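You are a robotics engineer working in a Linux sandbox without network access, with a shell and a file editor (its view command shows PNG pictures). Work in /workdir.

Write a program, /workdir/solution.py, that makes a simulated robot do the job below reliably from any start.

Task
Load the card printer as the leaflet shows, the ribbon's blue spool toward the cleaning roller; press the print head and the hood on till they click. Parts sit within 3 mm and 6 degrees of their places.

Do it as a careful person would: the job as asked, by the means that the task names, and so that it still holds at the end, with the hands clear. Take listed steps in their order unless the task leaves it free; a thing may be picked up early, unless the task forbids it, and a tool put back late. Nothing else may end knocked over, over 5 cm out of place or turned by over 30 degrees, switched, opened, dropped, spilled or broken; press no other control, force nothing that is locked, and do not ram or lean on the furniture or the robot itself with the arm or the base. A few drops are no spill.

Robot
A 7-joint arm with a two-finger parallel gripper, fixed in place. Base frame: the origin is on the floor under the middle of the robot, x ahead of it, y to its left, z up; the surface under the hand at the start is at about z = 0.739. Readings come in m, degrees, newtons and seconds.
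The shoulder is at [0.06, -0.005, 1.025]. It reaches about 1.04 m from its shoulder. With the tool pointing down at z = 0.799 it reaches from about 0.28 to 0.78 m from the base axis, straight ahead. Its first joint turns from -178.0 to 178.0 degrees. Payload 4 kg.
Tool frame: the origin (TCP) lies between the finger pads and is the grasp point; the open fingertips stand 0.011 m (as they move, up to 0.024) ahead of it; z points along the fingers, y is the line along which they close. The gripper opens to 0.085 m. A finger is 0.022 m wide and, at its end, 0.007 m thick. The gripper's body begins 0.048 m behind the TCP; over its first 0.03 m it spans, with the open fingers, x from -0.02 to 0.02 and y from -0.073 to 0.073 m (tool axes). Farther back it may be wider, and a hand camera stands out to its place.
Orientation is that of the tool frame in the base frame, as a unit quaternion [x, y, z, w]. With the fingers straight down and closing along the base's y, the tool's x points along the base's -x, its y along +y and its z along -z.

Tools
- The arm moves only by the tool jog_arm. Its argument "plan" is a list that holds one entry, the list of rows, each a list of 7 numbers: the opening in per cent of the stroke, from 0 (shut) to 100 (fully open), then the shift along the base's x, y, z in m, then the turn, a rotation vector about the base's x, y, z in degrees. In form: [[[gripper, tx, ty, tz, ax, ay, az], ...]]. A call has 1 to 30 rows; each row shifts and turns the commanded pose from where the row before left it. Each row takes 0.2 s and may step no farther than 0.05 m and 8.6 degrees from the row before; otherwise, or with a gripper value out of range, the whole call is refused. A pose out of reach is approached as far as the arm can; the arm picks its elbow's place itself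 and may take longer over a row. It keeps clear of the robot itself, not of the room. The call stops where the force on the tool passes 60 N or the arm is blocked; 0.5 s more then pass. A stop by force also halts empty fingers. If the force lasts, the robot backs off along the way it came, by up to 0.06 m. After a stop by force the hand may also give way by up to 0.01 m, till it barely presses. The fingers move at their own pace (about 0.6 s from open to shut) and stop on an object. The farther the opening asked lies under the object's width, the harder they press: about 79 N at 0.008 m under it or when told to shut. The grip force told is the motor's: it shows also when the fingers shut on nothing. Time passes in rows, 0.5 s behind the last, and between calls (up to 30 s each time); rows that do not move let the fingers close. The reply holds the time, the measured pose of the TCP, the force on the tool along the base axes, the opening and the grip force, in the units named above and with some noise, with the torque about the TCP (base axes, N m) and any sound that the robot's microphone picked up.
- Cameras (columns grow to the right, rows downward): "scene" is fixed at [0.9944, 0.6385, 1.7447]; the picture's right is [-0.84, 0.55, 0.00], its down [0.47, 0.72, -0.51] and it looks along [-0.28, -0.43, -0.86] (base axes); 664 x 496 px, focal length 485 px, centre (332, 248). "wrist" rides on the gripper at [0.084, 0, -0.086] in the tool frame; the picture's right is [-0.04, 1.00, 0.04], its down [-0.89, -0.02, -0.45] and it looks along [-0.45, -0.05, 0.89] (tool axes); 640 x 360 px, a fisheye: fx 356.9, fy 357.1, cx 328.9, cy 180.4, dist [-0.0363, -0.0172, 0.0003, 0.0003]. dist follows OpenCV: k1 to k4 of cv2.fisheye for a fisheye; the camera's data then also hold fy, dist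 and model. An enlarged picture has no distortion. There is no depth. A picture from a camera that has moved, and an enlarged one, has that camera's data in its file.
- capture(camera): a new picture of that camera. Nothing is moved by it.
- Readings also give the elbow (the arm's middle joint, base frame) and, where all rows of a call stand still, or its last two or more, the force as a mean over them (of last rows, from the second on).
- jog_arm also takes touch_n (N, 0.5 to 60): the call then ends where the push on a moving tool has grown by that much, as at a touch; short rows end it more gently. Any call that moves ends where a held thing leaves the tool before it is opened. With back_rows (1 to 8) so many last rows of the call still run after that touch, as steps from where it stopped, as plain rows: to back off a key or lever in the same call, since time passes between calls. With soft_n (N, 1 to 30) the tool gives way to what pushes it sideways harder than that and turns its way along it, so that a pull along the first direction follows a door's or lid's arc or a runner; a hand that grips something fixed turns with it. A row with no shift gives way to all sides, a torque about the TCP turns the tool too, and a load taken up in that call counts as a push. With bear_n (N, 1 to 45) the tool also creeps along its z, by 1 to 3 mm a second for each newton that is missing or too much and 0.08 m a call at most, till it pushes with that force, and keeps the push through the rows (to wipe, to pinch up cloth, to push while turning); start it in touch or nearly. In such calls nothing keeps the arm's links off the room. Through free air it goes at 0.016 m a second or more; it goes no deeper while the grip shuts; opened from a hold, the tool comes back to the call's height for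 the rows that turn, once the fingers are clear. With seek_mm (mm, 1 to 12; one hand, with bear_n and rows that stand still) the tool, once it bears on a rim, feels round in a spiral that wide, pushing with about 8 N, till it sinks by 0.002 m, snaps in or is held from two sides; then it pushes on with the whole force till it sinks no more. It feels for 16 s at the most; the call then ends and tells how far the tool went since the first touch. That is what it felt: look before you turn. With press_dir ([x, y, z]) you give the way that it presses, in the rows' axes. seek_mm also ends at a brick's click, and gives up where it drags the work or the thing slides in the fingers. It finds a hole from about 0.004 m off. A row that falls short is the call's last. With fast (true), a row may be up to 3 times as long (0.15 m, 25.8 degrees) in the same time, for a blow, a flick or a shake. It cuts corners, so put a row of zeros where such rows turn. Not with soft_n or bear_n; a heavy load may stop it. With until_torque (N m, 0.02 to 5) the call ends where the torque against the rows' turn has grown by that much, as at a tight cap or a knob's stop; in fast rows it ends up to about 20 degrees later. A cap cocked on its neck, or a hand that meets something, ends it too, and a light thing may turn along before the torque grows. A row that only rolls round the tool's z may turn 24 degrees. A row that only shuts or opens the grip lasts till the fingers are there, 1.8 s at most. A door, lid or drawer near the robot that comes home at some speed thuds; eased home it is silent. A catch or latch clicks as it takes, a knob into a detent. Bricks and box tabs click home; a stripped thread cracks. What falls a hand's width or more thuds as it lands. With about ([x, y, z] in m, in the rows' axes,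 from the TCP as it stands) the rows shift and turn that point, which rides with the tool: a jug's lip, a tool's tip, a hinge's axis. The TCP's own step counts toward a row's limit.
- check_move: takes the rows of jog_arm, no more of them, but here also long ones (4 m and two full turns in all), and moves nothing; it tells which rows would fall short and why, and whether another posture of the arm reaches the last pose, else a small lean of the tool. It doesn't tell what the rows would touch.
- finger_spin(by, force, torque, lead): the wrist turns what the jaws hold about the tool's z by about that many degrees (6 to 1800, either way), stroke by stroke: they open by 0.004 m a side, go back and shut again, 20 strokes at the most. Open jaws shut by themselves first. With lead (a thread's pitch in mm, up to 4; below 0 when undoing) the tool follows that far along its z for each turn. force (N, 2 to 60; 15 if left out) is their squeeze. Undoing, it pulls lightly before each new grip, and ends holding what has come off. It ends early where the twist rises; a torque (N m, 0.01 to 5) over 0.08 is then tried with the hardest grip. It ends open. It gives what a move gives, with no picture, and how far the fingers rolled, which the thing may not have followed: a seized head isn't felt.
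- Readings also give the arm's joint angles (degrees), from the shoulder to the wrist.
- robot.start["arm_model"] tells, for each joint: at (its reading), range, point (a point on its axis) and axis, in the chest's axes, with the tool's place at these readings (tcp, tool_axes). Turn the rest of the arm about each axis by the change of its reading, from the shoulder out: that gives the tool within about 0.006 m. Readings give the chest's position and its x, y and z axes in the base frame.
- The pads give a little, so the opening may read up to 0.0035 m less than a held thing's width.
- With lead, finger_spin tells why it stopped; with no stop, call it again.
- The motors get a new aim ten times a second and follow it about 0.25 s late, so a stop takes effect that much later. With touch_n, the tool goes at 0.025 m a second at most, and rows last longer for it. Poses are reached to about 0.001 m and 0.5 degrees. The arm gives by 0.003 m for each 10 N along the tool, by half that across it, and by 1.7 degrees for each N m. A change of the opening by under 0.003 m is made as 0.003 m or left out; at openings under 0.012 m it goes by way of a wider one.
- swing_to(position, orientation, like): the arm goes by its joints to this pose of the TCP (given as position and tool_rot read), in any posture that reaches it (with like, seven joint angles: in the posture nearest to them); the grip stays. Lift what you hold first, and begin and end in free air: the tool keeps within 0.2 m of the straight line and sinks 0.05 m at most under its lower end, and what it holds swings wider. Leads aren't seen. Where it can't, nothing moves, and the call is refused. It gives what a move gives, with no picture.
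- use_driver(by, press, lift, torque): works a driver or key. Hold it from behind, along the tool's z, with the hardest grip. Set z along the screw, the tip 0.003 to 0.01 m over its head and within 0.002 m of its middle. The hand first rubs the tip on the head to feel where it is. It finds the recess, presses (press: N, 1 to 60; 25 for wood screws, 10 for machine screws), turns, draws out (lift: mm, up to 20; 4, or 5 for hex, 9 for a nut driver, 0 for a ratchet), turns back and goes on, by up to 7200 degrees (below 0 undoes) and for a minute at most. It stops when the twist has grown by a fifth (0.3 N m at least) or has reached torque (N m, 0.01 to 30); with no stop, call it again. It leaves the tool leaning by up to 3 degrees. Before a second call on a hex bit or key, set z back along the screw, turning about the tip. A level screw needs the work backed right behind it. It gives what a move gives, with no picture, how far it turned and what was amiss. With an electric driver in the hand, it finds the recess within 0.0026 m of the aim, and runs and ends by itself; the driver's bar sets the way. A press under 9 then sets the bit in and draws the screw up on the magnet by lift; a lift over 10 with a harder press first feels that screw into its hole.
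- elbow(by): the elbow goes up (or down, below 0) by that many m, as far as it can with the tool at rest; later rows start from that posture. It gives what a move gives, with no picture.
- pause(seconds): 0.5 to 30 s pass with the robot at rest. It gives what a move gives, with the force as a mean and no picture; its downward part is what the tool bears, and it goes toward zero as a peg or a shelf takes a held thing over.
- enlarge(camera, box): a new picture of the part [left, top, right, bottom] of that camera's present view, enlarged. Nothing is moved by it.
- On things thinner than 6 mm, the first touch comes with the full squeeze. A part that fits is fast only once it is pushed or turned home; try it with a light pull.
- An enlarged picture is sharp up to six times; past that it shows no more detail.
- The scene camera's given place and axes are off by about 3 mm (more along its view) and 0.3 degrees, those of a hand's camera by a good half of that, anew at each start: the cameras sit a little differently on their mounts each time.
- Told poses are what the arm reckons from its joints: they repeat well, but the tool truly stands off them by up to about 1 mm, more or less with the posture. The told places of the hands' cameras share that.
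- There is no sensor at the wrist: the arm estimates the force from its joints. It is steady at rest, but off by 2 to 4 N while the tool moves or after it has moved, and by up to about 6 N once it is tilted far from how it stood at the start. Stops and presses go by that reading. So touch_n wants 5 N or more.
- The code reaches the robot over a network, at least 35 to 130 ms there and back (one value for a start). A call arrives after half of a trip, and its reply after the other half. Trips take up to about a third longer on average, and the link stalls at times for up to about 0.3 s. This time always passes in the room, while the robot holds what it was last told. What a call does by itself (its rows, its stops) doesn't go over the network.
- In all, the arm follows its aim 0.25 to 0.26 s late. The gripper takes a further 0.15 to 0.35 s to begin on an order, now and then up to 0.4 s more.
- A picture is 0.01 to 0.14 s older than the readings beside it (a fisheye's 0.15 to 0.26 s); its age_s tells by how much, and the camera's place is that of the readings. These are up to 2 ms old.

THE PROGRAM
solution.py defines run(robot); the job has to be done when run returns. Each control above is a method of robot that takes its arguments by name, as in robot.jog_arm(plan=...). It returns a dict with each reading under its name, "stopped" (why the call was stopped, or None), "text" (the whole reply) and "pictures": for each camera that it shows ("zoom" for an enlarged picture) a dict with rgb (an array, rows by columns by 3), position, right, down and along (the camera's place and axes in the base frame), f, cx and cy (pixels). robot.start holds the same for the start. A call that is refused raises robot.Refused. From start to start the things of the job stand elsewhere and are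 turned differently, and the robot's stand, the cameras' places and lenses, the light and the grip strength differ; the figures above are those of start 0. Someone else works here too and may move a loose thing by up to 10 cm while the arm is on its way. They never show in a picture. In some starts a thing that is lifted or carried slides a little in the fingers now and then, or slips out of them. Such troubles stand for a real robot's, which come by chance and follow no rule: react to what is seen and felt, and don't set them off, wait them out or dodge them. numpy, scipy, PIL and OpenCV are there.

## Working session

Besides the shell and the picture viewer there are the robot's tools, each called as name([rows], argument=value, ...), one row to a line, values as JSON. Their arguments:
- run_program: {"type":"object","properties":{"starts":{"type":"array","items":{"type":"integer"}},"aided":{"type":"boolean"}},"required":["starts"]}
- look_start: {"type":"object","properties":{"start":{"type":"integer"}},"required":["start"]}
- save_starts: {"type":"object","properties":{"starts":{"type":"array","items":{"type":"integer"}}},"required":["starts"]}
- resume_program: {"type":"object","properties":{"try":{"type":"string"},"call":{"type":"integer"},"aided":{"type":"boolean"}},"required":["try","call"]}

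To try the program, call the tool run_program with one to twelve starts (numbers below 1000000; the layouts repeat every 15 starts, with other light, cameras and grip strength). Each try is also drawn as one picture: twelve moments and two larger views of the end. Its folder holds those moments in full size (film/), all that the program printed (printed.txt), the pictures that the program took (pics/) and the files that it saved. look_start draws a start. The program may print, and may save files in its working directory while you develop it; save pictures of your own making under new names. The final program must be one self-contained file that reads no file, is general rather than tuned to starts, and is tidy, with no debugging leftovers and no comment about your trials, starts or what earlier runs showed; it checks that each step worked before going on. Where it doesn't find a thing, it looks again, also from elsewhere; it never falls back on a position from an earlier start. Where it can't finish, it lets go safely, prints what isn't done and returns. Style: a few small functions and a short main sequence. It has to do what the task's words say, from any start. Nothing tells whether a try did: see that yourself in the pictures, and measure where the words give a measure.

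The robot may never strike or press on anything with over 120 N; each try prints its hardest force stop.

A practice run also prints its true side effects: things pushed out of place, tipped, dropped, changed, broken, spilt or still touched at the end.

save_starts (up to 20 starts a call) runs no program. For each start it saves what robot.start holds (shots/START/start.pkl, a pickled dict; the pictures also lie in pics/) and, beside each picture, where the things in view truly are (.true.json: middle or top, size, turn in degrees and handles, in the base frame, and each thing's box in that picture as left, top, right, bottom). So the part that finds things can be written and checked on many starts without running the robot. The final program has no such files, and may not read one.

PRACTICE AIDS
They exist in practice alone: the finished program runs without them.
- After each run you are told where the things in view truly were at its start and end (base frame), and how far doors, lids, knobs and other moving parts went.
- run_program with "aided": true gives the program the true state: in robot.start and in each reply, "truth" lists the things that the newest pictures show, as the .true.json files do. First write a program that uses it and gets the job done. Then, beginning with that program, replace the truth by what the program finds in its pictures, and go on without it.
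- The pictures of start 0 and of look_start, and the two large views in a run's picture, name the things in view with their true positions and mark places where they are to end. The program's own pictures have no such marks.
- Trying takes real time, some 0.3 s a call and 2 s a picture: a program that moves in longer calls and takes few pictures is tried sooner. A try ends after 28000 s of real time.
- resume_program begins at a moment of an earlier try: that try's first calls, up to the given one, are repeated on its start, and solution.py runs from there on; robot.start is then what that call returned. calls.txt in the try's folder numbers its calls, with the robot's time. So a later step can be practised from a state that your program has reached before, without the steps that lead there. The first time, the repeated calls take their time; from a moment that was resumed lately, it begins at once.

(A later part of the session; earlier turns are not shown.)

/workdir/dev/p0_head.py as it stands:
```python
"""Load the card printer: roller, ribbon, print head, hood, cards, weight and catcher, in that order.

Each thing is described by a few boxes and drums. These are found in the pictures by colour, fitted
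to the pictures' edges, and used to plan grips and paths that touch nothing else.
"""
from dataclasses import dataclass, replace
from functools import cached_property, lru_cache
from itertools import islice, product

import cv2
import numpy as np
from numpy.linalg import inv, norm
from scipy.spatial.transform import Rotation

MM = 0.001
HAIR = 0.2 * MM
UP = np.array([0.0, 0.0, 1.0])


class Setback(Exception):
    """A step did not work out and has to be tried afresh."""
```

run_program(starts=[3,12,10])

```text
start 3: the program ran to its end; ended at 673 s after 353 calls; force stops 0; side effects: none; picture: runs/016_start3/film.png
truly, at the start (base frame, m): cleaning roller middle [0.698, -0.286, 0.77], turned 78.0 degrees; ribbon cassette middle [0.762, 0.323, 0.778], turned 7.0 degrees; blank card stack middle [0.473, 0.026, 0.764], turned 113.0 degrees; card weight middle [0.626, -0.387, 0.759], turned 178.0 degrees; card catcher middle [0.639, 0.369, 0.763], turned 95.0 degrees; print head middle [0.52, -0.29, 0.754], turned 38.0 degrees; printer hood middle [0.384, 0.267, 0.774], turned -58.0 degrees; card printer leaflet middle [0.301, -0.127, 0.885], turned 88.0 degrees; card printer middle [0.634, -0.032, 0.792], turned 100.0 degrees
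truly, at the end (base frame, m): blank card stack middle [0.511, 0.068, 0.764], turned 100.0 degrees; card weight middle [0.626, -0.387, 0.759], turned 178.0 degrees; card catcher middle [0.639, 0.369, 0.763], turned 95.0 degrees; printer hood middle [0.635, -0.034, 0.863], turned 101.0 degrees; card printer middle [0.634, -0.032, 0.792], turned 101.0 degrees; card printer leaflet middle [0.301, -0.127, 0.885], turned 88.0 degrees
cleaning roller: it no longer lies where it was seen
ribbon cassette: the arm was stopped on its way: the held thing left the tool; the commanded pose is now the measured one
hood: it did not come up with the hand
card stack: the arm was stopped on its way: the held thing left the tool; the commanded pose is now the measured one
card stack: there is no clear way for the arm
card stack: there is no clear way for the arm
card stack: there is no clear way for the arm
card stack: there is no clear way for the arm
Not done: card stack, card weight, card catcher

start 12: the program ran to its end; ended at 478 s after 263 calls; force stops 0; side effects: none; picture: runs/016_start12/film.png
truly, at the start (base frame, m): cleaning roller middle [0.464, 0.076, 0.772], turned -83.0 degrees; ribbon cassette middle [0.791, -0.339, 0.78], turned -74.0 degrees; blank card stack middle [0.636, -0.388, 0.767], turned -18.0 degrees; card weight middle [0.457, 0.293, 0.762], turned 5.0 degrees; card catcher middle [0.68, 0.162, 0.766], turned 34.0 degrees; print head middle [0.734, 0.366, 0.758], turned 13.0 degrees; printer hood middle [0.476, -0.522, 0.776], turned 180.0 degrees
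truly, at the end (base frame, m): card weight middle [0.622, 0.013, 0.84], turned 85.0 degrees; card catcher middle [0.598, -0.268, 0.781], turned -95.0 degrees; printer hood middle [0.61, -0.124, 0.858], turned -95.0 degrees; card printer middle [0.61, -0.126, 0.793], turned -95.0 degrees; card printer leaflet middle [0.913, 0.017, 0.879], turned -89.0 degrees
The printer is loaded.

start 10: the program ran to its end; ended at 819 s after 377 calls; force stops 0; side effects: none; picture: runs/016_start10/film.png
truly, at the start (base frame, m): cleaning roller middle [0.516, 0.036, 0.76], turned -122.0 degrees; ribbon cassette middle [0.72, 0.749, 0.769], turned 80.0 degrees; blank card stack middle [0.643, -0.138, 0.754], turned 144.0 degrees; card weight middle [0.708, 0.594, 0.749], turned -132.0 degrees; card catcher middle [0.507, 0.236, 0.753], turned 60.0 degrees; print head middle [0.417, -0.12, 0.744], turned 10.0 degrees; printer hood middle [0.42, 0.532, 0.764], turned -109.0 degrees; card printer leaflet middle [0.346, 0.174, 0.862], turned 86.0 degrees; card printer middle [0.699, 0.266, 0.783], turned 64.0 degrees; print head rest middle [0.523, -0.077, 0.744], turned 92.0 degrees
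truly, at the end (base frame, m): card weight middle [0.634, 0.129, 0.835], turned -116.0 degrees; card catcher middle [0.766, 0.407, 0.77], turned 64.0 degrees; printer hood middle [0.698, 0.265, 0.855], turned 64.0 degrees; card printer middle [0.699, 0.266, 0.783], turned 64.0 degrees
hood: it no longer lies where it was seen
The printer is loaded.
```

```bash
cd /workdir/dev; for r in ../runs/016*; do echo $r; python3 tr.py $(basename $r) | cut -c1-130; done; ls ../runs/016_start3; tail -3 ../runs/016_start3/printed.txt
```

```text
../runs/016_start10
   38 PLAN cleaning roller w12 c9 tilt 0>0 goal [0.67 0.2 0.8 ]
   68 PLAN ribbon cassette w36 c115 tilt 65>65 goal [0.6 0.48 0.73]
   94 PLAN ribbon cassette w13 c11 tilt 10>10 goal [0.71 0.28 0.78]
   125 PLAN print head w30 c17 tilt 2>2 goal [ 0.47 -0.25 0.74]
137 swing<travel<set_down   REFUSED it found no way there; nothing moved
145 glide<set_down [0.1 -0.1 -21.0] g18 [488.5 -205.1 761.8] F[0.6 0.0 -0.9] gap31.0/58 stopped in row 10: the force on the tool c
   152 PLAN print head w30 c25 tilt 48>40 goal [ 0.56 -0.22 0.73]
   fit print head [52, 53] 0.46 [-0.0 -1.6 -0.3] [-0.2 -0.2 0.3]
168 glide<set_down [0.6 0.1 -21.9] g18 [561.3 -204.9 797.0] F[-0.2 1.4 -0.1] gap31.0/58 stopped in row 10: the force on the tool c
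   175 PLAN print head w30 c19 tilt 10>10 goal [0.71 0.3 0.79]
189 swing<travel<insert   REFUSED it found no way there; nothing moved
201 glide<insert [0.0 -0.3 -41.2] g18 [711.6 291.4 868.9] F[0.4 -1.4 3.1] gap31.0/57 stopped in row 13: the force on the tool chan
209 glide<insert [0.0 0.3 -41.3] g18 [712.0 291.9 863.1] F[1.5 0.7 -6.9] gap31.0/58 stopped in row 13: the force on the tool chang
220 glide<press [-0.8 -0.3 -3.0] g18 [711.3 291.7 853.0] F[2.0 -0.1 17.7] gap31.0/58  heard: snap
   227 PLAN hood w16 c9 tilt 5>5 goal [0.7 0.26 0.82]
   fit hood [67] 0.03 [7.3 8.1 0.0] [-0.0 -0.0 0.0]
   fit hood [68, 69] 0.05 [11.8 0.7 0.0] [-0.0 -0.0 -1.0]
   239 PLAN hood w16 c9 tilt 5>5 goal [0.7 0.26 0.82]
272 glide<press [-0.6 -0.2 -2.2] g4 [696.5 261.9 885.2] F[-3.7 -3.4 37.7] gap16.6/58  heard: snap
   279 PLAN card stack w55 c8 tilt 0>0 goal [0.63 0.13 0.78]
   311 PLAN card weight w23 c28 tilt 35>35 goal [0.63 0.13 0.82]
   346 PLAN card catcher w61 c51 tilt 25>26 goal [0.77 0.41 0.75]
   fit card catcher [101] 0.47 [0.2 -0.5 -0.0] [-0.0 0.0 0.1]
   fit card catcher [102] 0.47 [-0.1 -0.5 -0.0] [0.0 -0.0 0.3]
../runs/016_start12
   38 PLAN cleaning roller w11 c10 tilt 0>0 goal [ 0.61 -0.06 0.81]
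   69 PLAN ribbon cassette w12 c13 tilt 25>25 goal [ 0.61 -0.14 0.79]
   99 PLAN print head w28 c37 tilt 43>45 goal [ 0.61 -0.16 0.8 ]
   fit print head [38] 0.46 [1.6 -0.3 0.0] [0.0 0.0 -1.2]
111 swing<travel<insert   REFUSED it found no way there; nothing moved
112 swing<<genexpr><swing   REFUSED it found no way there; nothing moved
126 glide<insert [-0.3 -0.1 -41.5] g16 [605.5 -175.4 863.0] F[0.0 -0.5 -0.2] gap28.1/22 stopped in row 14: the force on the tool c
131 glide<press [-0.3 -0.0 -3.0] g16 [606.1 -174.7 855.9] F[-0.3 -2.3 12.0] gap28.1/22  heard: snap
   138 PLAN hood w15 c9 tilt 0>0 goal [ 0.61 -0.12 0.83]
   fit hood [51, 52] 0.50 [0.1 -0.1 -0.0] [0.0 0.0 -0.1]
167 glide<press [-0.6 0.2 -2.3] g3 [609.5 -124.7 887.4] F[-3.2 -0.9 39.8] gap14.8/22  heard: snap
   174 PLAN card stack w50 c10 tilt 5>5 goal [0.62 0.01 0.79]
   205 PLAN card weight w21 c25 tilt 0>0 goal [0.62 0.01 0.83]
   235 PLAN card catcher w55 c9 tilt 0>0 goal [ 0.6 -0.27 0.76]
   fit card catcher [78] 0.48 [-0.0 0.3 0.0] [-0.0 0.0 -0.0]
   fit card catcher [80, 81] 0.44 [-0.1 0.0 -1.8] [0.2 0.8 -0.0]
   fit card catcher [82, 83] 0.45 [-0.4 0.6 -1.0] [0.1 1.0 0.1]
   fit card catcher [84, 85] 0.49 [-0.1 -1.2 -0.3] [-0.7 0.3 -0.1]
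../runs/016_start3
   38 PLAN cleaning roller w32 c19 tilt 10>10 goal [ 0.65 -0.1 0.81]
   fit cleaning roller [16] 0.41 [-0.3 0.0 -0.0] [-0.0 0.0 0.2]
   54 PLAN cleaning roller w32 c18 tilt 5>5 goal [ 0.65 -0.1 0.81]
   fit cleaning roller [20] 0.44 [-0.4 -0.1 -0.0] [-0.0 -0.0 0.0]
   89 PLAN ribbon cassette w33 c17 tilt 15>15 goal [ 0.63 -0.02 0.79]
101 swing<travel<insert  [757.4 262.3 899.0] F[0.5 -2.5 0.9] gap20.7/0 the held thing left the tool; the commanded pose is now the
   fit ribbon cassette [33, 34] 0.06 [-0.1 1.7 -10.1] [2.4 -2.2 -1.3]
   109 PLAN ribbon cassette w33 c17 tilt 15>15 goal [ 0.63 -0.02 0.79]
   141 PLAN print head w30 c29 tilt 38>50 goal [0.63 0. 0.8 ]
165 glide<insert [0.2 -0.1 -40.7] g18 [624.2 20.7 869.9] F[-2.4 0.5 -1.1] gap30.4/52 stopped in row 13: the force on the tool chan
173 glide<press [-0.6 -0.1 -3.0] g18 [624.6 21.0 861.0] F[-1.7 -1.9 18.5] gap30.4/52  heard: snap
   180 PLAN hood w16 c8 tilt 0>0 goal [ 0.64 -0.03 0.83]
189 glide<rise [0.0 0.0 35.0] g4 [384.1 268.5 839.8] F[0.2 -1.1 0.0] gap3.1/0 stopped in row 11: the held thing left the tool; the
   197 PLAN hood w16 c8 tilt 1>0 goal [ 0.64 -0.03 0.83]
   fit hood [59] 0.49 [-2.5 0.6 -0.0] [-0.0 0.0 0.6]
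   fit hood [60] 0.44 [0.6 0.5 -0.0] [-0.0 0.0 -0.0]
225 glide<press [-0.5 -0.0 -3.0] g4 [634.6 -32.3 896.2] F[-4.8 -1.4 17.5] gap16.0/52  heard: snap
   232 PLAN card stack w54 c12 tilt 15>15 goal [ 0.66 -0.18 0.79]
243 swing<travel<insert  [506.0 43.5 915.6] F[-1.8 1.2 -0.1] gap48.0/0 the held thing left the tool; the commanded pose is now the
   fit card stack [71, 72] 0.08 [-0.5 1.3 0.6] [6.9 -0.2 1.1]
   251 PLAN card stack w54 c11 tilt 10>10 goal [ 0.66 -0.18 0.79]
   277 PLAN card stack w54 c11 tilt 10>10 goal [ 0.66 -0.18 0.79]
   fit card stack [81] 0.43 [0.1 -0.5 -0.0] [-0.0 -0.0 0.6]
   fit card catcher [85, 86] 0.50 [-1.2 -0.0 0.0] [0.0 0.0 2.1]
   304 PLAN card stack w54 c11 tilt 10>10 goal [ 0.66 -0.18 0.79]
323 glide<set_down [0.7 -0.8 -21.7] g49 [509.6 70.3 783.6] F[-1.6 1.0 -2.8] gap54.2/30 stopped in row 10: the force on the tool ch
   331 PLAN card stack w54 c11 tilt 10>10 goal [ 0.66 -0.18 0.79]
349 glide<set_down [-0.5 0.5 -21.8] g49 [510.4 71.7 783.2] F[-1.9 0.3 -1.5] gap54.2/30 stopped in row 9: the force on the tool cha
calls.txt
film
film.png
log.pkl
pics
printed.txt
solution.py
card stack: there is no clear way for the arm
card stack: there is no clear way for the arm
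Not done: card stack, card weight, card catcher
```

```bash
cd /workdir/dev; cat p0_head.py p1_geometry.py p2_things.py
```

```text
"""Load the card printer: roller, ribbon, print head, hood, cards, weight and catcher, in that order.

Each thing is described by a few boxes and drums. These are found in the pictures by colour, fitted
to the pictures' edges, and used to plan grips and paths that touch nothing else.
"""
from dataclasses import dataclass, replace
from functools import cached_property, lru_cache
from itertools import islice, product

import cv2
import numpy as np
from numpy.linalg import inv, norm
from scipy.spatial.transform import Rotation

MM = 0.001
HAIR = 0.2 * MM
UP = np.array([0.0, 0.0, 1.0])


class Setback(Exception):
    """A step did not work out and has to be tried afresh."""


# ---------------------------------------------------------------- geometry

def shift(x=0.0, y=0.0, z=0.0):
    pose = np.eye(4)
    pose[:3, 3] = x, y, z
    return pose


def turn(x=0.0, y=0.0, z=0.0):
    """Pose of a rotation vector in degrees."""
    pose = np.eye(4)
    pose[:3, :3] = cv2.Rodrigues(np.radians([x, y, z], dtype=float))[0]
    return pose


def frame(x, y, z, origin):
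    return np.r_[np.c_[x, y, z, origin], [[0, 0, 0, 1.0]]]


def nudge(step):
    return shift(*step[:3]) @ turn(*step[3:6])


def apply(pose, points):
    return points @ pose[:3, :3].T + pose[:3, 3]


def unit(vectors):
    return vectors / np.maximum(norm(vectors, axis=-1, keepdims=True), 1e-12)


def difference(start, end):
    """Shift (m) and turn (degrees), along the base's axes, from one pose to another."""
    rotation = Rotation.from_matrix(end[:3, :3] @ start[:3, :3].T)
    return end[:3, 3] - start[:3, 3], rotation.as_rotvec(degrees=True)


def spread(low, high, spacing):
    """Points strung evenly between two ends, which are left out."""
    count = max(1, round(norm(high - low) / spacing))
    return low + np.outer((np.arange(count) + 0.5) / count, high - low)


class Solid:
    """A convex outline in mm, drawn out along an axis."""

    def __init__(self, paint, outline, span, axis):
        self.paint = paint
        low, high = (np.roll(np.c_[outline, [end] * len(outline)], axis + 1, 1) * MM for end in sorted(span))
        up = np.eye(3)[axis]
        sides = unit(np.cross(np.roll(low, -1, 0) - low, up))
        self.corners = np.r_[low, high]
        self.normals = np.r_[sides, [up, -up]]
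        self.offsets = (self.corners @ self.normals.T).max(0)
        self.edges = [edge for i in range(len(outline)) for edge in (
            (low[i - 1], low[i], sides[i - 1], -up), (high[i - 1], high[i], sides[i - 1], up),
            (low[i], high[i], sides[i - 1], sides[i]))]

    def distance(self, points):
        """Exact for a box, a lower bound otherwise; negative inside."""
        heights = self.normals @ points.T - self.offsets[:, None]
        if len(self.normals) != 6:
            return heights.max(0)
        return norm(np.maximum(heights, 0), axis=0) + np.minimum(heights.max(0), 0)

    def enter(self, points, rays):
        """Share of each ray's length at which it enters the solid; infinite where it misses."""
        room, rate = self.offsets[:, None] - self.normals @ points.T, self.normals @ rays.T + 1e-12
        first = np.where(rate < 0, room / rate, 0).max(0)
        last = np.where(rate > 0, room / rate, 1).min(0)
        return np.where(first < last, first, np.inf)

    def skin(self, spacing):
        """Points over the surface, with their normals."""
        low, high = self.corners.min(0), self.corners.max(0)
        axes = [spread(low[i:i + 1], high[i:i + 1], spacing)[:, 0] for i in range(3)]
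        found = []
        for axis, sign in product(range(3), (-1, 1)):
            starts = np.array(list(product(*[[sign] if i == axis else axes[i] for i in range(3)])))
            ray = -2.0 * sign * np.eye(3)[[axis]]
            share = self.enter(starts, ray)
            points = starts[share < 1] + share[share < 1, None] * ray
            normals = self.normals[(points @ self.normals.T - self.offsets).argmax(1)]
            found.append(np.c_[points, normals][sign * normals[:, axis] > 0.7])
        return np.concatenate(found)


class Shape:
    """A union of solids, with sample points on its skin and on its edges."""

    def __init__(self, pieces):
        self.solids = [Solid(*piece) for piece in pieces]
        self.corners = np.concatenate([solid.corners for solid in self.solids])
        self.middle = (self.corners.min(0) + self.corners.max(0)) / 2
        self.size = np.ptp(self.corners, axis=0)
        self.radius = norm(self.corners - self.middle, axis=1).max()
        spacing = max(2.5 * MM, self.radius / 32)
        skin = np.concatenate([solid.skin(1.5 * spacing) for solid in self.solids])
        skin = skin[self.paint_at(skin[:, :3] + HAIR * skin[:, 3:]) < 0]
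        self.skin, self.normals = np.split(np.random.default_rng(0).permutation(skin), 2, 1)
        self.paints = self.paint_at(self.skin - HAIR * self.normals)
        edges = np.array([(point, unit(b - a), left, right) for solid in self.solids
                          for a, b, left, right in solid.edges for point in spread(a, b, spacing)])
        self.edges = edges[self.stand_out(edges, HAIR) & self.stand_out(edges, 2 * MM)]

    def stand_out(self, edges, probe):
        """Which edges are neither buried nor mere seams in a face, judged at that distance from them."""
        own, beside, across, opposite = (self.paint_at(edges[:, 0] + probe * (i * edges[:, 2] + j * edges[:, 3]))
                                         for i, j in ((-1, -1), (1, -1), (-1, 1), (1, 1)))
        buried = (beside >= 0) & (across >= 0) & (opposite >= 0)
        seam = (opposite < 0) & (own >= 0) & ((beside == own) != (across == own))
        return ~buried & ~seam

    def paint_at(self, points):
        paints = np.full(len(points), -1)
        for solid in self.solids:
            paints[solid.distance(points) < 0] = solid.paint
        return paints

    def distance(self, points):
        return np.min([solid.distance(points) for solid in self.solids], 0)

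    def hides(self, points, eye):
        starts = points + MM * unit(eye - points)
        return np.any([solid.enter(starts, eye - starts) < 1 for solid in self.solids], 0)


def box(paint, x, y, z):
    """A span given as one number reaches that far to both sides."""
    (x0, x1), (y0, y1), z = (sorted(span) if np.ndim(span) else (-span, span) for span in (x, y, z))
    return [(paint, [(x0, y0), (x1, y0), (x1, y1), (x0, y1)], z, 2)]


def pair(paint, x, y, z):
    return box(paint, x, y, z) + box(paint, x, (-y[0], -y[1]), z)


def drum(paint, middle, radius, span, axis):
    angles = np.linspace(0, 2 * np.pi, 24, endpoint=False)
    return [(paint, middle + radius * np.c_[np.cos(angles), np.sin(angles)], span, axis)]


@dataclass(frozen=True, eq=False)
class Thing:
    """A shape at its size and place."""

    name: str
    shape: Shape
    pose: np.ndarray
    scale: float = 1.0

    def outward(self, points):
        return apply(self.pose, points * self.scale)

    def inward(self, points):
        return (points - self.pose[:3, 3]) @ self.pose[:3, :3] / self.scale

    @cached_property
    def middle(self):
        return self.outward(self.shape.middle)

    @property
    def radius(self):
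        return self.shape.radius * self.scale

    @property
    def foot(self):
        """The point under its middle at the height of its lowest corner."""
        return np.array([*self.middle[:2], self.outward(self.shape.corners)[:, 2].min()])

    def near(self, pose, distance, angle):
        return norm(self.at(pose).middle - self.middle) < distance and norm(difference(self.pose, pose)[1]) < angle

    def at(self, pose):
        return replace(self, pose=pose)

    def stepped(self, step):
        """Shifted and turned along the base's axes, and grown by the seventh number."""
        origin = self.pose[:3, 3]
        return replace(self, pose=shift(*origin) @ nudge(step) @ shift(*-origin) @ self.pose,
                       scale=self.scale * (1 + step[6]))

    def resting(self, attitude, spot):
        """Turned as given, with its foot on the spot."""
        turned = self.at(frame(*attitude[:3, :3].T, (0, 0, 0)))
        return self.at(shift(*(spot - turned.foot)) @ turned.pose)

    def distance(self, points, within=0.1):
        distances = np.full(len(points), within)
        local = self.inward(points)
        near = (abs(local - self.shape.middle) < self.shape.size / 2 + within).all(1)
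        if near.any():
            distances[near] = np.minimum(self.shape.distance(local[near]) * self.scale, within)
        return distances

    def hides(self, points, eye):
        hidden = norm(np.cross(self.middle - eye, unit(points - eye)), axis=1) < self.radius
        if hidden.any():
            hidden[hidden] = self.shape.hides(self.inward(points[hidden]), self.inward(eye))
        return hidden


# ---------------------------------------------------------------- the things, in mm at nominal size

TABLE, WHITE, DARK, GREEN, BLUE, PINK, CYAN, ORANGE, METAL, SLATE, BROWN, PALE = range(12)


def printer_pieces():
    """The printer, with x from the card hopper to the output tray."""
    stations = (-196.5, -192.8, -167.5, -131.5, -106.2, -86, -61, -48, 25, 44, 77, 90.5)
    openings = (0, 27.5, 56, 27.5, 0, 40.5, 0, 44.5, 55.5, 44.5, 0)
    deck = sum((pair(WHITE, x, (half, 65), (24, 86.5)) for *x, half in zip(stations, stations[1:], openings)), [])
    shell = (pair(WHITE, (-196.5, 90.5), (65, 75), (24, 88))
             + box(WHITE, (-206.5, -196.5), 65, (24, 88)) + box(WHITE, (90.5, 100.5), 65, (24, 88))
             + sum((drum(WHITE, corner, 10, (24, 88), 2) for corner in product((-196.5, 90.5), (-65, 65))), []))
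    floors = (box(DARK, (-192.8, -106.2), 27.5, (24, 46)) + pair(WHITE, (-167.5, -131.5), (27.5, 56), (24, 50))
              + box(DARK, (-86, -61), 40.5, (24, 60))
              + box(DARK, (-48, 77), 44.5, (24, 46)) + pair(WHITE, (25, 44), (44.5, 55.5), (24, 79)))
    pins = pair(DARK, (-89, -85.3), (47, 61.7), (86.5, 93.5)) + pair(DARK, (81.3, 85), (47, 61.7), (86.5, 93.5))
    tray = (pair(DARK, (97, 206.5), (30.5, 40), (0, 23)) + box(DARK, (97, 106), 30.5, (0, 23))
            + box(DARK, (199, 206.5), 30.5, (0, 23)) + box(DARK, (106, 199), 30.5, (0, 14)))
    return deck + shell + floors + pins + tray


def spool(ribbon, hub, x, radius):
    return (drum(ribbon, (21, x), radius - 1.4, (-30, 30), 1)
            + drum(hub, (21, x), radius, (30, 40.6), 1) + drum(hub, (21, x), radius, (-40.6, -30), 1))


PIECES = {
    "printer": printer_pieces(),
    "leaflet": [(WHITE, [(-89, 1.5), (-86.4, 0), (55.9, 246.5), (53.3, 248)], (-196, 196), 0),
                (WHITE, [(-86.4, 0), (90, 0), (-16, 122)], (-196, 196), 0)],
    "head rest": box(BROWN, 24.7, 44.7, (0, 18)),
    "cleaning roller": (box(GREEN, 11.7, 39.7, (25, 28)) + pair(GREEN, 11.7, (36.1, 39.7), (0, 25))
                        + box(GREEN, 6, 15.7, (28, 49.6)) + drum(PALE, (12, 0), 9.8, (-36.1, 36.1), 1)),
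    "ribbon cassette": (pair(DARK, 61.7, (40.6, 43.6), (0, 31.4)) + box(DARK, (-15.4, -2.6), 40.6, (30, 42))
                        + box(DARK, (-15.4, -2.6), 16.6, (42, 65.4))
                        + spool(PINK, BLUE, -40, 20) + spool(DARK, WHITE, 45, 12)
                        + box(PINK, (-19, 2), 30, (3.2, 3.7)) + box(CYAN, (2, 23), 30, (3.2, 3.7))),
    "print head": box(METAL, 7.7, 31.7, (0, 24)) + box(METAL, 8.7, 54.8, (24, 32.8)) + box(ORANGE, 5.7, 14.8, (32.8, 54.6)),
    "hood": box(SLATE, 90.4, 65.5, (0, 31.7)) + box(SLATE, 29.5, 7.8, (31.7, 57.3)),
    "card stack": box(WHITE, 42.6, 26.8, (0, 37.8)),
    "card weight": box(METAL, 42.2, 26.5, (0, 3.9)) + drum(DARK, (0, 0), 11, (3.9, 26), 2),
    "card catcher": (pair(BLUE, 45.7, (27.5, 29.7), (0, 35.8)) + box(BLUE, (43.5, 45.7), 27.5, (0, 35.8))
                     + box(BLUE, (-45.7, -43.5), 27.5, (0, 35.8)) + box(BLUE, 43.5, 27.5, (0, 3))),
}


@dataclass(frozen=True)
class Handle:
    middle: tuple           # x and y of an upright piece that the jaws can close on
    halves: tuple           # its half sizes along x and y
    floors: tuple           # heights that the fingertips may reach down to
    closings: range         # directions (degrees from x) along which the jaws may close
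    squeeze: float = 12     # how far under its width the jaws are sent
    cost: float = 0


@dataclass(frozen=True)
class Part:
    seat: tuple             # x and z of its foot in the printer
    depth: float            # how far it sinks from the first contact to its seat
    handles: list
    turns: tuple = (0, 180)  # ways round in which it may be seated
    leans: tuple = (0,)     # angles about its x from which it settles into its seat by itself
    clicks: bool = False


ANY_WAY, ALONG_X, ALONG_Y = range(0, 180, 15), [0], [90]
PARTS = {
    "cleaning roller": Part((-73.5, 60), 28, [Handle((0, 0), (6, 15.7), (31,), ANY_WAY)]),
    "ribbon cassette": Part((14.5, 46), 42, [Handle((-9, 0), (6.4, 16.6), (45,), ANY_WAY)], turns=(0,)),
    "print head": Part((34.5, 55), 33, [Handle((0, 0), (5.7, 14.8), (35,), ALONG_X + ALONG_Y)], clicks=True),
    "hood": Part((-2, 88), 7, [Handle((0, 0), (29.5, 7.8), (35,), ALONG_X + ALONG_Y)], clicks=True),
    "card stack": Part((-149.5, 46), 42, [Handle((0, 0), (42.6, 26.8), (16, 22), ALONG_Y, squeeze=5)]),
    "card weight": Part((-149.5, 84), 4, [Handle((0, 0), (11, 11), (8,), ANY_WAY)]),
    "card catcher": Part((152.5, 14), 10, [Handle((0, 0), (45.7, 29.7), (14, 22), ALONG_Y, squeeze=4),
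                                           *(Handle((x, 0), (1.1, 20), (16,), ALONG_X, cost=60) for x in (-44.6, 44.6))],
                         leans=(0, -9, 9)),
}

# The ways in which the loose things may lie about.
UPRIGHT, ON_SIDE, ON_END = np.eye(4), turn(y=-90), turn(x=90)
ATTITUDES = {name: [UPRIGHT] for name in PARTS} | {
    "cleaning roller": [UPRIGHT, ON_SIDE], "print head": [turn(y=-88), UPRIGHT], "head rest": [UPRIGHT, ON_SIDE, ON_END]}
TUMBLED = [UPRIGHT] + [turn(x=tilt) @ turn(z=side) for tilt, step in ((20, 45), (42, 45), (66, 90), (90, 90)) for side in range(0, 360, step)]

# Points over a finger's pad, from the middle of its tip.
PAD = MM * np.array(list(product(range(-10, 11, 2), [0], range(-35, 0, 2))))


def fingertip(gap):
    """How far the fingertips stand ahead of the tool's origin (mm) at an opening (mm)."""
    return np.sqrt(57 ** 2 - (gap / 2 - 6) ** 2) - 32.7


@lru_cache(maxsize=None)
def hand_shape(gap):
    """Gripper and cameras in the tool frame, at an opening in whole mm."""
    tip, pad = fingertip(gap), gap / 2
    fingers = (pair(DARK, 11, (pad, pad + 7), (tip - 38, tip)) + pair(DARK, 8, (pad + 7, pad + 13.5), (tip - 38, tip - 5))
               + pair(DARK, 15, (pad, pad + 33), (tip - 56, tip - 38))
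               + pair(DARK, 20, (0, 63 + gap / 8), (-98, tip - 56)))
    body = drum(DARK, (0, 0), 38, (-200, -98), 2) + box(DARK, (-56, -30), 18, (-123, -83))
    cameras = box(DARK, (38, 112), 25, (-128, -88)) + box(DARK, (35, 80), 47, (-169, -138))
    return Shape(fingers + body + cameras)


@lru_cache(maxsize=None)
def link_shape(length):
    return Shape(drum(WHITE, (0, 0), 50, (-45, length), 2))


def link(start, end):
    """One of the arm's links."""
    z = unit(end - start)
    x = unit(np.cross(z, (0.1, 1, 0.1)))
    return Thing("arm", link_shape(round(norm(end - start) / MM, -1)), frame(x, np.cross(z, x), z, start))
```

```bash
cd /workdir/dev; cat p3_vision.py p4_arm.py
```

```text
# ---------------------------------------------------------------- seeing

# Mean and spread of each paint's lightness, red less green and blue less green, relative to the table.
TINTS = np.array([
    [(-0.1, 0.0, 0.0), (0.35, 0.016, 0.02)], [(0.38, 0.05, 0.05), (0.22, 0.02, 0.022)],
    [(-0.85, 0.035, 0.065), (0.4, 0.03, 0.035)], [(-0.65, -0.19, -0.13), (0.4, 0.06, 0.07)],
    [(-0.75, -0.07, 0.3), (0.5, 0.06, 0.08)], [(-0.45, 0.36, 0.2), (0.4, 0.1, 0.06)],
    [(-0.95, -0.2, 0.16), (0.45, 0.08, 0.05)], [(-0.35, 0.33, -0.12), (0.3, 0.07, 0.06)],
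    [(0.05, 0.04, 0.045), (0.5, 0.02, 0.026)], [(-0.6, 0.01, 0.095), (0.35, 0.022, 0.028)],
    [(-0.32, 0.16, -0.05), (0.3, 0.04, 0.04)], [(-0.15, -0.03, 0.11), (0.45, 0.04, 0.045)]], np.float32)

# Leeway of a fit: shifts (m), turns (degrees) and growth.
FIXED = np.full(7, 1e-7)
SLIDING = np.array([0.02, 0.02, 1e-7, 1e-7, 1e-7, 10, 1e-7])
UNSIZED = np.array([0.02, 0.02, 0.01, 0.02, 0.02, 10, 0.05])
FREE = np.array([0.005, 0.005, 0.005, 5, 5, 5, 1e-7])
MOUNT_ERROR = {"wrist": np.repeat([0.002, 0.2], 3), "scene": np.repeat([0.005, 0.4], 3)}
ARM_ERROR = {"wrist": np.repeat([0.0006, 0.06], 3)}


def camera_pose(picture):
    return frame(picture["right"], picture["down"], picture["along"], picture["position"])


class View:
    """An undistorted picture with its camera's place."""

    def __init__(self, camera, picture, mount, limbs, table_colour):
        self.camera, self.mount, self.limbs, self.table_colour = camera, mount, limbs, table_colour
        self.told = camera_pose(picture)
        self.focal, self.centre = picture["f"], np.array([picture["cx"], picture["cy"]]) - 0.5
        self.image = cv2.GaussianBlur(picture["rgb"].astype(np.float32), (0, 0), 0.9)
        self.size = np.array(self.image.shape[1::-1])

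    @property
    def pose(self):
        return self.told @ self.mount

    @property
    def eye(self):
        return self.pose[:3, 3]

    def project(self, points):
        local = apply(inv(self.pose), points)
        return local[..., :2] / np.maximum(local[..., 2:], 1e-4) * self.focal + self.centre

    def frames(self, pixels):
        return ((pixels > 3) & (pixels < self.size - 4)).all(-1)

    def shows(self, points, things):
        shown = self.frames(self.project(points))
        for thing in (*things, *self.limbs):
            shown[shown] = ~thing.hides(points[shown], self.eye)
        return shown

    def uncovered(self, things):
        """A mask of the picture without its border, the hand and these things."""
        mask = np.pad(np.ones(self.size[::-1] - 2, np.float32), 1)
        for thing in (*things, *self.limbs):
            for corners in (thing.outward(solid.corners) for solid in thing.shape.solids):
                if ((corners - self.eye) @ self.pose[:3, 2] > 5 * MM).all():
                    cv2.fillConvexPoly(mask, cv2.convexHull(self.project(corners).round().astype(np.int32)), 0)
        return mask

    def cells(self, pixels):
        """Rows and columns of the picture at these pixels."""
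        whole = np.clip(pixels + 0.5, 0, self.size - 1).astype(int)
        return whole[..., 1], whole[..., 0]

    @cached_property
    def paints(self):
        """For each paint, a map of how well the pixels suit it, from 0 to 1."""
        red, green, blue = np.moveaxis(self.image / self.table_colour, -1, 0)
        total = red + green + blue + 0.15
        tint = np.stack([np.log(total / 3.15), (red - green) / total, (blue - green) / total], -1)
        odds = np.array([np.exp(-0.5 * (((tint - mean) / width) ** 2).sum(-1)) / width.prod() for mean, width in TINTS])
        maps = odds / (odds + odds[TABLE] + odds.max(0) / 30 + 1)
        maps[TABLE] = odds[TABLE] / (odds[TABLE] + odds[1:].max(0) + 10)
        return maps * self.uncovered([])

    def suits(self, paints, points):
        return self.paints[(paints, *self.cells(self.project(points)))]

    def outline(self, thing, others):
        """The thing's edge samples that this view should show."""
        edges = thing.shape.edges
        facing = np.einsum("ik,ijk->ij", thing.inward(self.eye) - edges[:, 0], edges[:, 2:])
        edges = edges[((edges[:, 2] * edges[:, 3]).sum(1) < 0.8) | (facing.prod(1) < 0)]
        return edges[self.shows(thing.outward(edges[:, 0]), [thing, *others])]

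    def match(self, thing, edges, reach):
        """Looks across each edge for a step of colour: its direction, offset, strength and the span searched."""
        points = thing.outward(edges[:, 0])
        pixels = self.project(points)
        along = unit(self.project(thing.outward(edges[:, 0] + MM * edges[:, 1])) - pixels)
        across = along[:, ::-1] * (1, -1)
        span = max(2.0, reach * self.focal / np.median(norm(points - self.eye, axis=1)))
        offsets = np.arange(-round(2 * span) - 2, round(2 * span) + 3) / 2
        lines = pixels[:, None] + offsets[:, None] * across[:, None]
        colours = np.mean([cv2.remap(self.image, (lines + side * along[:, None]).astype(np.float32), None,
                                     cv2.INTER_LINEAR, borderMode=cv2.BORDER_REPLICATE) for side in range(-2, 3)], 0)
        slope = norm(colours[:, 2:] - colours[:, :-2], axis=2)
        before, here, after = slope[:, :-2], slope[:, 1:-1], slope[:, 2:]
        peaks = here * ((here >= before) & (here > after))
        best = np.arange(len(edges)), (np.sqrt(peaks) * np.exp(-(offsets[2:-2] / span) ** 2)).argmax(1)
        fraction = (before - after)[best] / np.minimum((before - 2 * here + after)[best], -1e-6)
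        return across, offsets[2:-2][best[1]] + np.clip(fraction, -1, 1) / 4, np.clip((peaks[best] - 2) / 4, 0, 1), span


def fit(leeways, views, others=(), reaches=(5, 4, 3, 2, 1.5, 1, 1), sway=None):
    """Moves things, each within its leeway, till their edges lie on those of the pictures.

    The cameras named in sway may move as well; the views keep that correction.
    """
    first, sway = list(leeways), sway or {}
    things, mounts = first, [view.mount for view in views]
    widths = np.concatenate([*leeways.values(), *sway.values()])
    columns = {camera: 7 * len(first) + 6 * i + np.arange(6) for i, camera in enumerate(sway)}
    steps = np.zeros(len(widths))
    for count, reach in enumerate(reaches):
        if count % 3 == 0:
            outlines = [(i, view, view.outline(thing, [*others, *things[:i], *things[i + 1:]]))
                        for i, thing in enumerate(things) for view in views]
        stiffness, pull = np.diag(widths ** -2), -steps / widths ** 2
        for i, view, edges in outlines:
            if not len(edges):
                continue
            across, offsets, strengths, span = view.match(things[i], edges, reach * MM)
            points = things[i].outward(edges[:, 0])
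            local, arms = apply(inv(view.pose), points), points - things[i].pose[:3, 3]
            gain = np.c_[across, -(across * local[:, :2]).sum(1) / local[:, 2]] * view.focal / local[:, 2:]
            base_gain = gain @ view.pose[:3, :3].T
            rates = np.zeros((len(edges), len(widths)))
            rates[:, 7 * i:7 * i + 7] = np.c_[base_gain, np.radians(np.cross(arms, base_gain)), (base_gain * arms).sum(1)]
            if view.camera in sway:
                rates[:, columns[view.camera]] = -np.c_[gain, np.radians(np.cross(local, gain))]
            weights = 0.1 * strengths / (1 + (3 * offsets / span) ** 2)
            stiffness += rates.T @ (rates * weights[:, None])
            pull += rates.T @ (weights * offsets)
        steps += np.linalg.solve(stiffness, pull)
        things = [thing.stepped(steps[7 * i:7 * i + 7]) for i, thing in enumerate(first)]
        for view, mount in zip(views, mounts):
            if view.camera in sway:
                view.mount = mount @ nudge(steps[columns[view.camera]])
    return things


def likeness(thing, views, others=()):
    """How well the pictures bear out the thing's edges and colours at this place, from 0 to 1."""
    edges, colours = [np.zeros(10)], [np.zeros(5)]
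    for view in views:
        outline = view.outline(thing, others)
        if len(outline):
            _, offsets, strengths, span = view.match(thing, outline, MM)
            edges.append(strengths * (abs(offsets) < 0.6 * span))
        points = thing.outward(thing.shape.skin[:800])
        shown = view.shows(points, [thing, *others]) & (thing.shape.normals[:800] @ thing.pose[2, :3] > 0.3)
        colours.append(view.suits(thing.shape.paints[:800][shown], points[shown]))
    return np.concatenate(edges).mean() * np.concatenate(colours).mean()


def grid(middle, half_x, half_y, spacing):
    xs, ys = (np.arange(-half, half + spacing / 2, spacing) for half in (half_x, half_y))
    return middle + np.array(list(product(xs, ys, [0.0])))


def stencil(thing):
    """Points on top of a thing with their paints, and points on the table round it."""
    skin, normals = thing.outward(thing.shape.skin), thing.shape.normals @ thing.pose[:3, :3].T
    top = (normals[:, 2] > 0.3) & ~thing.hides(skin, thing.middle + 100 * UP)
    flat = skin[top] * (1, 1, 0)
    ring = flat + unit(flat) * (0.006 + thing.radius / 10)
    ring = ring[~thing.hides(flat + 0.8 * (ring - flat), thing.middle + 100 * UP)]
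    count = int(40 + 600 * thing.radius)
    return skin[top][:count], thing.shape.paints[top][:count], ring[:count // 2]


def guesses(thing, attitude, spots, views, others, count):
    """The places at which the thing's colours fit best, if it rests in this attitude on one of the spots."""
    model = thing.resting(attitude, (0, 0, 0))
    top, paints, ring = stencil(model)
    masks = [view.uncovered(others) for view in views]

    def agreement(points, paints):
        cells = [view.cells(view.project(points)) for view in views]
        suited = sum((view.paints[(paints, *cell)] * mask[cell]).mean(-1) for view, mask, cell in zip(views, masks, cells))
        return suited / (0.2 + sum(mask[cell].mean(-1) for mask, cell in zip(masks, cells)))

    core = spots[:, None] + top[:12] * (0.4, 0.4, 1)
    spots = spots[sum(agreement(core, paint) for paint in set(paints)) > 0.4]
    yaws = np.arange(0, 360, np.clip(0.6 / thing.radius, 5, 12))
    scores = np.stack([agreement(spots[:, None] + apply(turn(z=yaw), top), paints) ** 2
                       * (0.3 + 0.7 * bare(spots[:, None] + apply(turn(z=yaw), ring), views).mean(1)) for yaw in yaws], 1)
    found = []
    while len(found) < count and scores.max(initial=0) > 0.05:
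        spot, yaw = np.unravel_index(scores.argmax(), scores.shape)
        found.append(model.at(shift(*spots[spot]) @ turn(z=yaws[yaw]) @ model.pose))
        alike = abs((yaws - yaws[yaw] + 180) % 360 - 180) < 25
        scores[np.ix_(norm(spots - spots[spot], axis=1) < min(thing.radius / 3, 0.02), alike)] = 0
        scores[norm(spots - spots[spot], axis=1) < thing.radius] *= 0.9
    return found


def bare(points, views):
    """How surely some picture shows the bare table at these points, from 0 to 1."""
    return np.max([view.suits(TABLE, points) for view in views], 0)


def best_fit(candidates, leeway, views, others, reaches=(7, 5, 4, 3, 2, 1.5, 1, 1)):
    """Fits each candidate; gives the best likeness and the thing that has it."""
    fitted = [fit({thing: leeway}, views, others, reaches)[0] for thing in candidates]
    return max(((likeness(thing, views, others), thing) for thing in fitted), key=lambda entry: entry[0], default=(0, None))


def track(thing, leeway, views, others):
    """Like best_fit, starting from all round the thing for as long as that helps."""
    hops = np.diag([6 * MM] * 3 + [7] * 3 + [0])[leeway > np.repeat([2 * MM, 2, 1], (3, 3, 1))]
    score = 0
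    while True:
        better, found = best_fit([thing, *map(thing.stepped, np.r_[hops, -hops])], leeway, views, others, (4, 3, 2, 1.5, 1, 1))
        if better < score + 0.02:
            return score, thing
        score, thing = better, found


# ---------------------------------------------------------------- the arm

STROKE = 85
LINK_RADIUS = 0.052


class Arm:
    """The robot's kinematics and its plain moves."""

    def __init__(self, robot):
        self.robot, self.reading, self.opening, self.clicked = robot, robot.start, STROKE, False
        self.aim, model = self.tool[:3, 3], robot.start["arm_model"]
        self.chest = frame(*robot.start["chest axes"], robot.start["chest position"])
        self.zero, self.pivots, self.axes, self.limits = (np.array(model[key]) for key in ("at", "point", "axis", "range"))
        self.home = frame(*model["tool_axes"], model["tcp"])
        (self.shoulder, elbow, wrist), tool = self.skeleton(np.zeros(7))
        self.shoulder[:2] = apply(self.chest, self.pivots[0])[:2]
        self.upper, self.fore, self.hand = np.diff([self.shoulder[2], elbow[2], wrist[2], tool[2, 3]])

    @property
    def tool(self):
        return frame(*Rotation.from_quat(self.reading["tool_rot"]).as_matrix().T, self.reading["position"])

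    @property
    def joints(self):
        return np.array(self.reading["joint angles"])

    @property
    def force(self):
        return np.array(self.reading.get("mean force", self.reading["wrist_force"]))

    @property
    def holding(self):
        return self.gap > self.opening + 0.8 and self.reading["gripper_force"] > 5

    @property
    def gap(self):
        return float(np.clip(self.reading["finger_gap"] / MM, 0, STROKE))

    def skeleton(self, joints):
        """Shoulder, elbow and wrist, and the tool's pose."""
        chain, pivots = self.chest, []
        for pivot, axis, angle in zip(self.pivots, self.axes, joints - self.zero):
            pivots.append(apply(chain, pivot))
            chain = chain @ shift(*pivot) @ turn(*unit(axis) * angle) @ shift(*-pivot)
        return np.array(pivots[1::2]), chain @ self.home

    def limbs(self):
        """The hand and the links, as they stand in the cameras' way."""
        shoulder, elbow, wrist = self.skeleton(self.joints)[0]
        return [Thing("hand", hand_shape(round(self.gap)), self.tool),
                link(shoulder, elbow), link(elbow, wrist), link(wrist, wrist + 0.11 * self.tool[:3, 2])]

    def postures(self, tools):
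        """Joint angles with the elbow straight up for a stack of tool poses; NaN where out of reach."""
        x, y, z = (tools[:, :3, 3] - self.hand * tools[:, :3, 2] - self.shoulder).T
        heading, out = np.arctan2(y, x), np.hypot(x, y)
        with np.errstate(invalid="ignore"):
            bend = np.arccos((out ** 2 + z ** 2 - self.upper ** 2 - self.fore ** 2) / (2 * self.upper * self.fore))
        lean = np.arctan2(out, z) - np.arctan2(self.fore * np.sin(bend), self.upper + self.fore * np.cos(bend))
        forearm = Rotation.from_euler("ZY", np.nan_to_num(np.c_[heading, lean + bend])).as_matrix()
        wrist = forearm.transpose(0, 2, 1) @ tools[:, :3, :3] * (-1, -1, 1)
        sign = np.where(wrist[:, 0, 2] < 0, -1, 1)
        twist = -np.arctan2(sign * wrist[:, 1, 2], sign * wrist[:, 0, 2])
        roll = -np.arctan2(sign * wrist[:, 2, 1], -sign * wrist[:, 2, 0])
        return np.degrees(np.c_[heading, lean, 0 * bend, bend, twist, sign * np.arccos(wrist[:, 2, 2].clip(-1, 1)), roll])

    def strain(self, tools):
        """A cost for nearing the joints' ends or a straight wrist; infinite where a pose can't be taken."""
        joints = self.postures(tools)
        room = np.minimum(joints - self.limits[:, 0], self.limits[:, 1] - joints)
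        cost = (np.maximum(np.array([20, 20, 20, 38, 20, 15, 25]) - room, 0) ** 2).sum(1) / 8
        cost += np.maximum(18 - abs(joints[:, 5]), 0) ** 2 / 8
        return np.where((room > [5, 5, 5, 10, 5, 4, 8]).all(1), cost, np.inf)

    def swing(self, joints):
        """Goes to a posture by the joints, in smaller steps if that is refused; False if the move was stopped."""
        tool = self.skeleton(joints)[1]
        try:
            self.reading = self.robot.swing_to(position=tool[:3, 3].tolist(), like=joints.tolist(),
                                               orientation=Rotation.from_matrix(tool[:3, :3]).as_quat().tolist())
        except self.robot.Refused:
            if norm(joints - self.joints) < 25:
                return self.glide(tool)
            return all(self.swing(posture) for posture in np.linspace(self.joints, joints, 3)[1:])
        self.aim = (self.tool if self.reading["stopped"] else tool)[:3, 3]
        return not self.reading["stopped"]

    def jog(self, steps, **options):
        rows = [[100 * self.opening / STROKE, *map(float, step)] for step in steps]
        self.reading = self.robot.jog_arm(plan=[rows], **options)
        self.clicked |= any(sound in self.reading.get("heard", "") for sound in ("snap", "click"))
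        self.aim = self.tool[:3, 3] if self.reading["stopped"] else self.aim + np.sum(steps, 0)[:3]
        return not self.reading["stopped"]

    def glide(self, goal, speed=0.06, **options):
        """Goes straight to a pose at about that speed (m/s); False if the move was stopped."""
        way, rotation = difference(self.tool, goal)
        count = int(np.clip(np.ceil(max(norm(way) / (0.2 * speed), norm(rotation) / 4)), 1, 28))
        return self.jog([np.r_[way, rotation] / count] * count + [np.zeros(6)] * 2, **options)

    def line_up(self, goal):
        """Goes to a pose and makes up for what the arm falls short."""
        for _ in range(4):
            self.glide(goal, speed=0.02)
            if norm(difference(self.tool, goal)[0][:2]) < 0.5 * MM:
                break

    def rise(self, height, **options):
        return self.glide(shift(z=height) @ self.tool, **options)

    def ease(self):
        """Takes back the part of the last push by which the arm has only given way."""
        self.jog([np.r_[self.tool[:3, 3] - self.aim, 0, 0, 0] / 3] * 3)

    def set_jaws(self, opening):
        self.opening = float(np.clip(opening, 0, STROKE))
        self.settle()

    def settle(self):
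        self.jog([np.zeros(6)] * 3)
```

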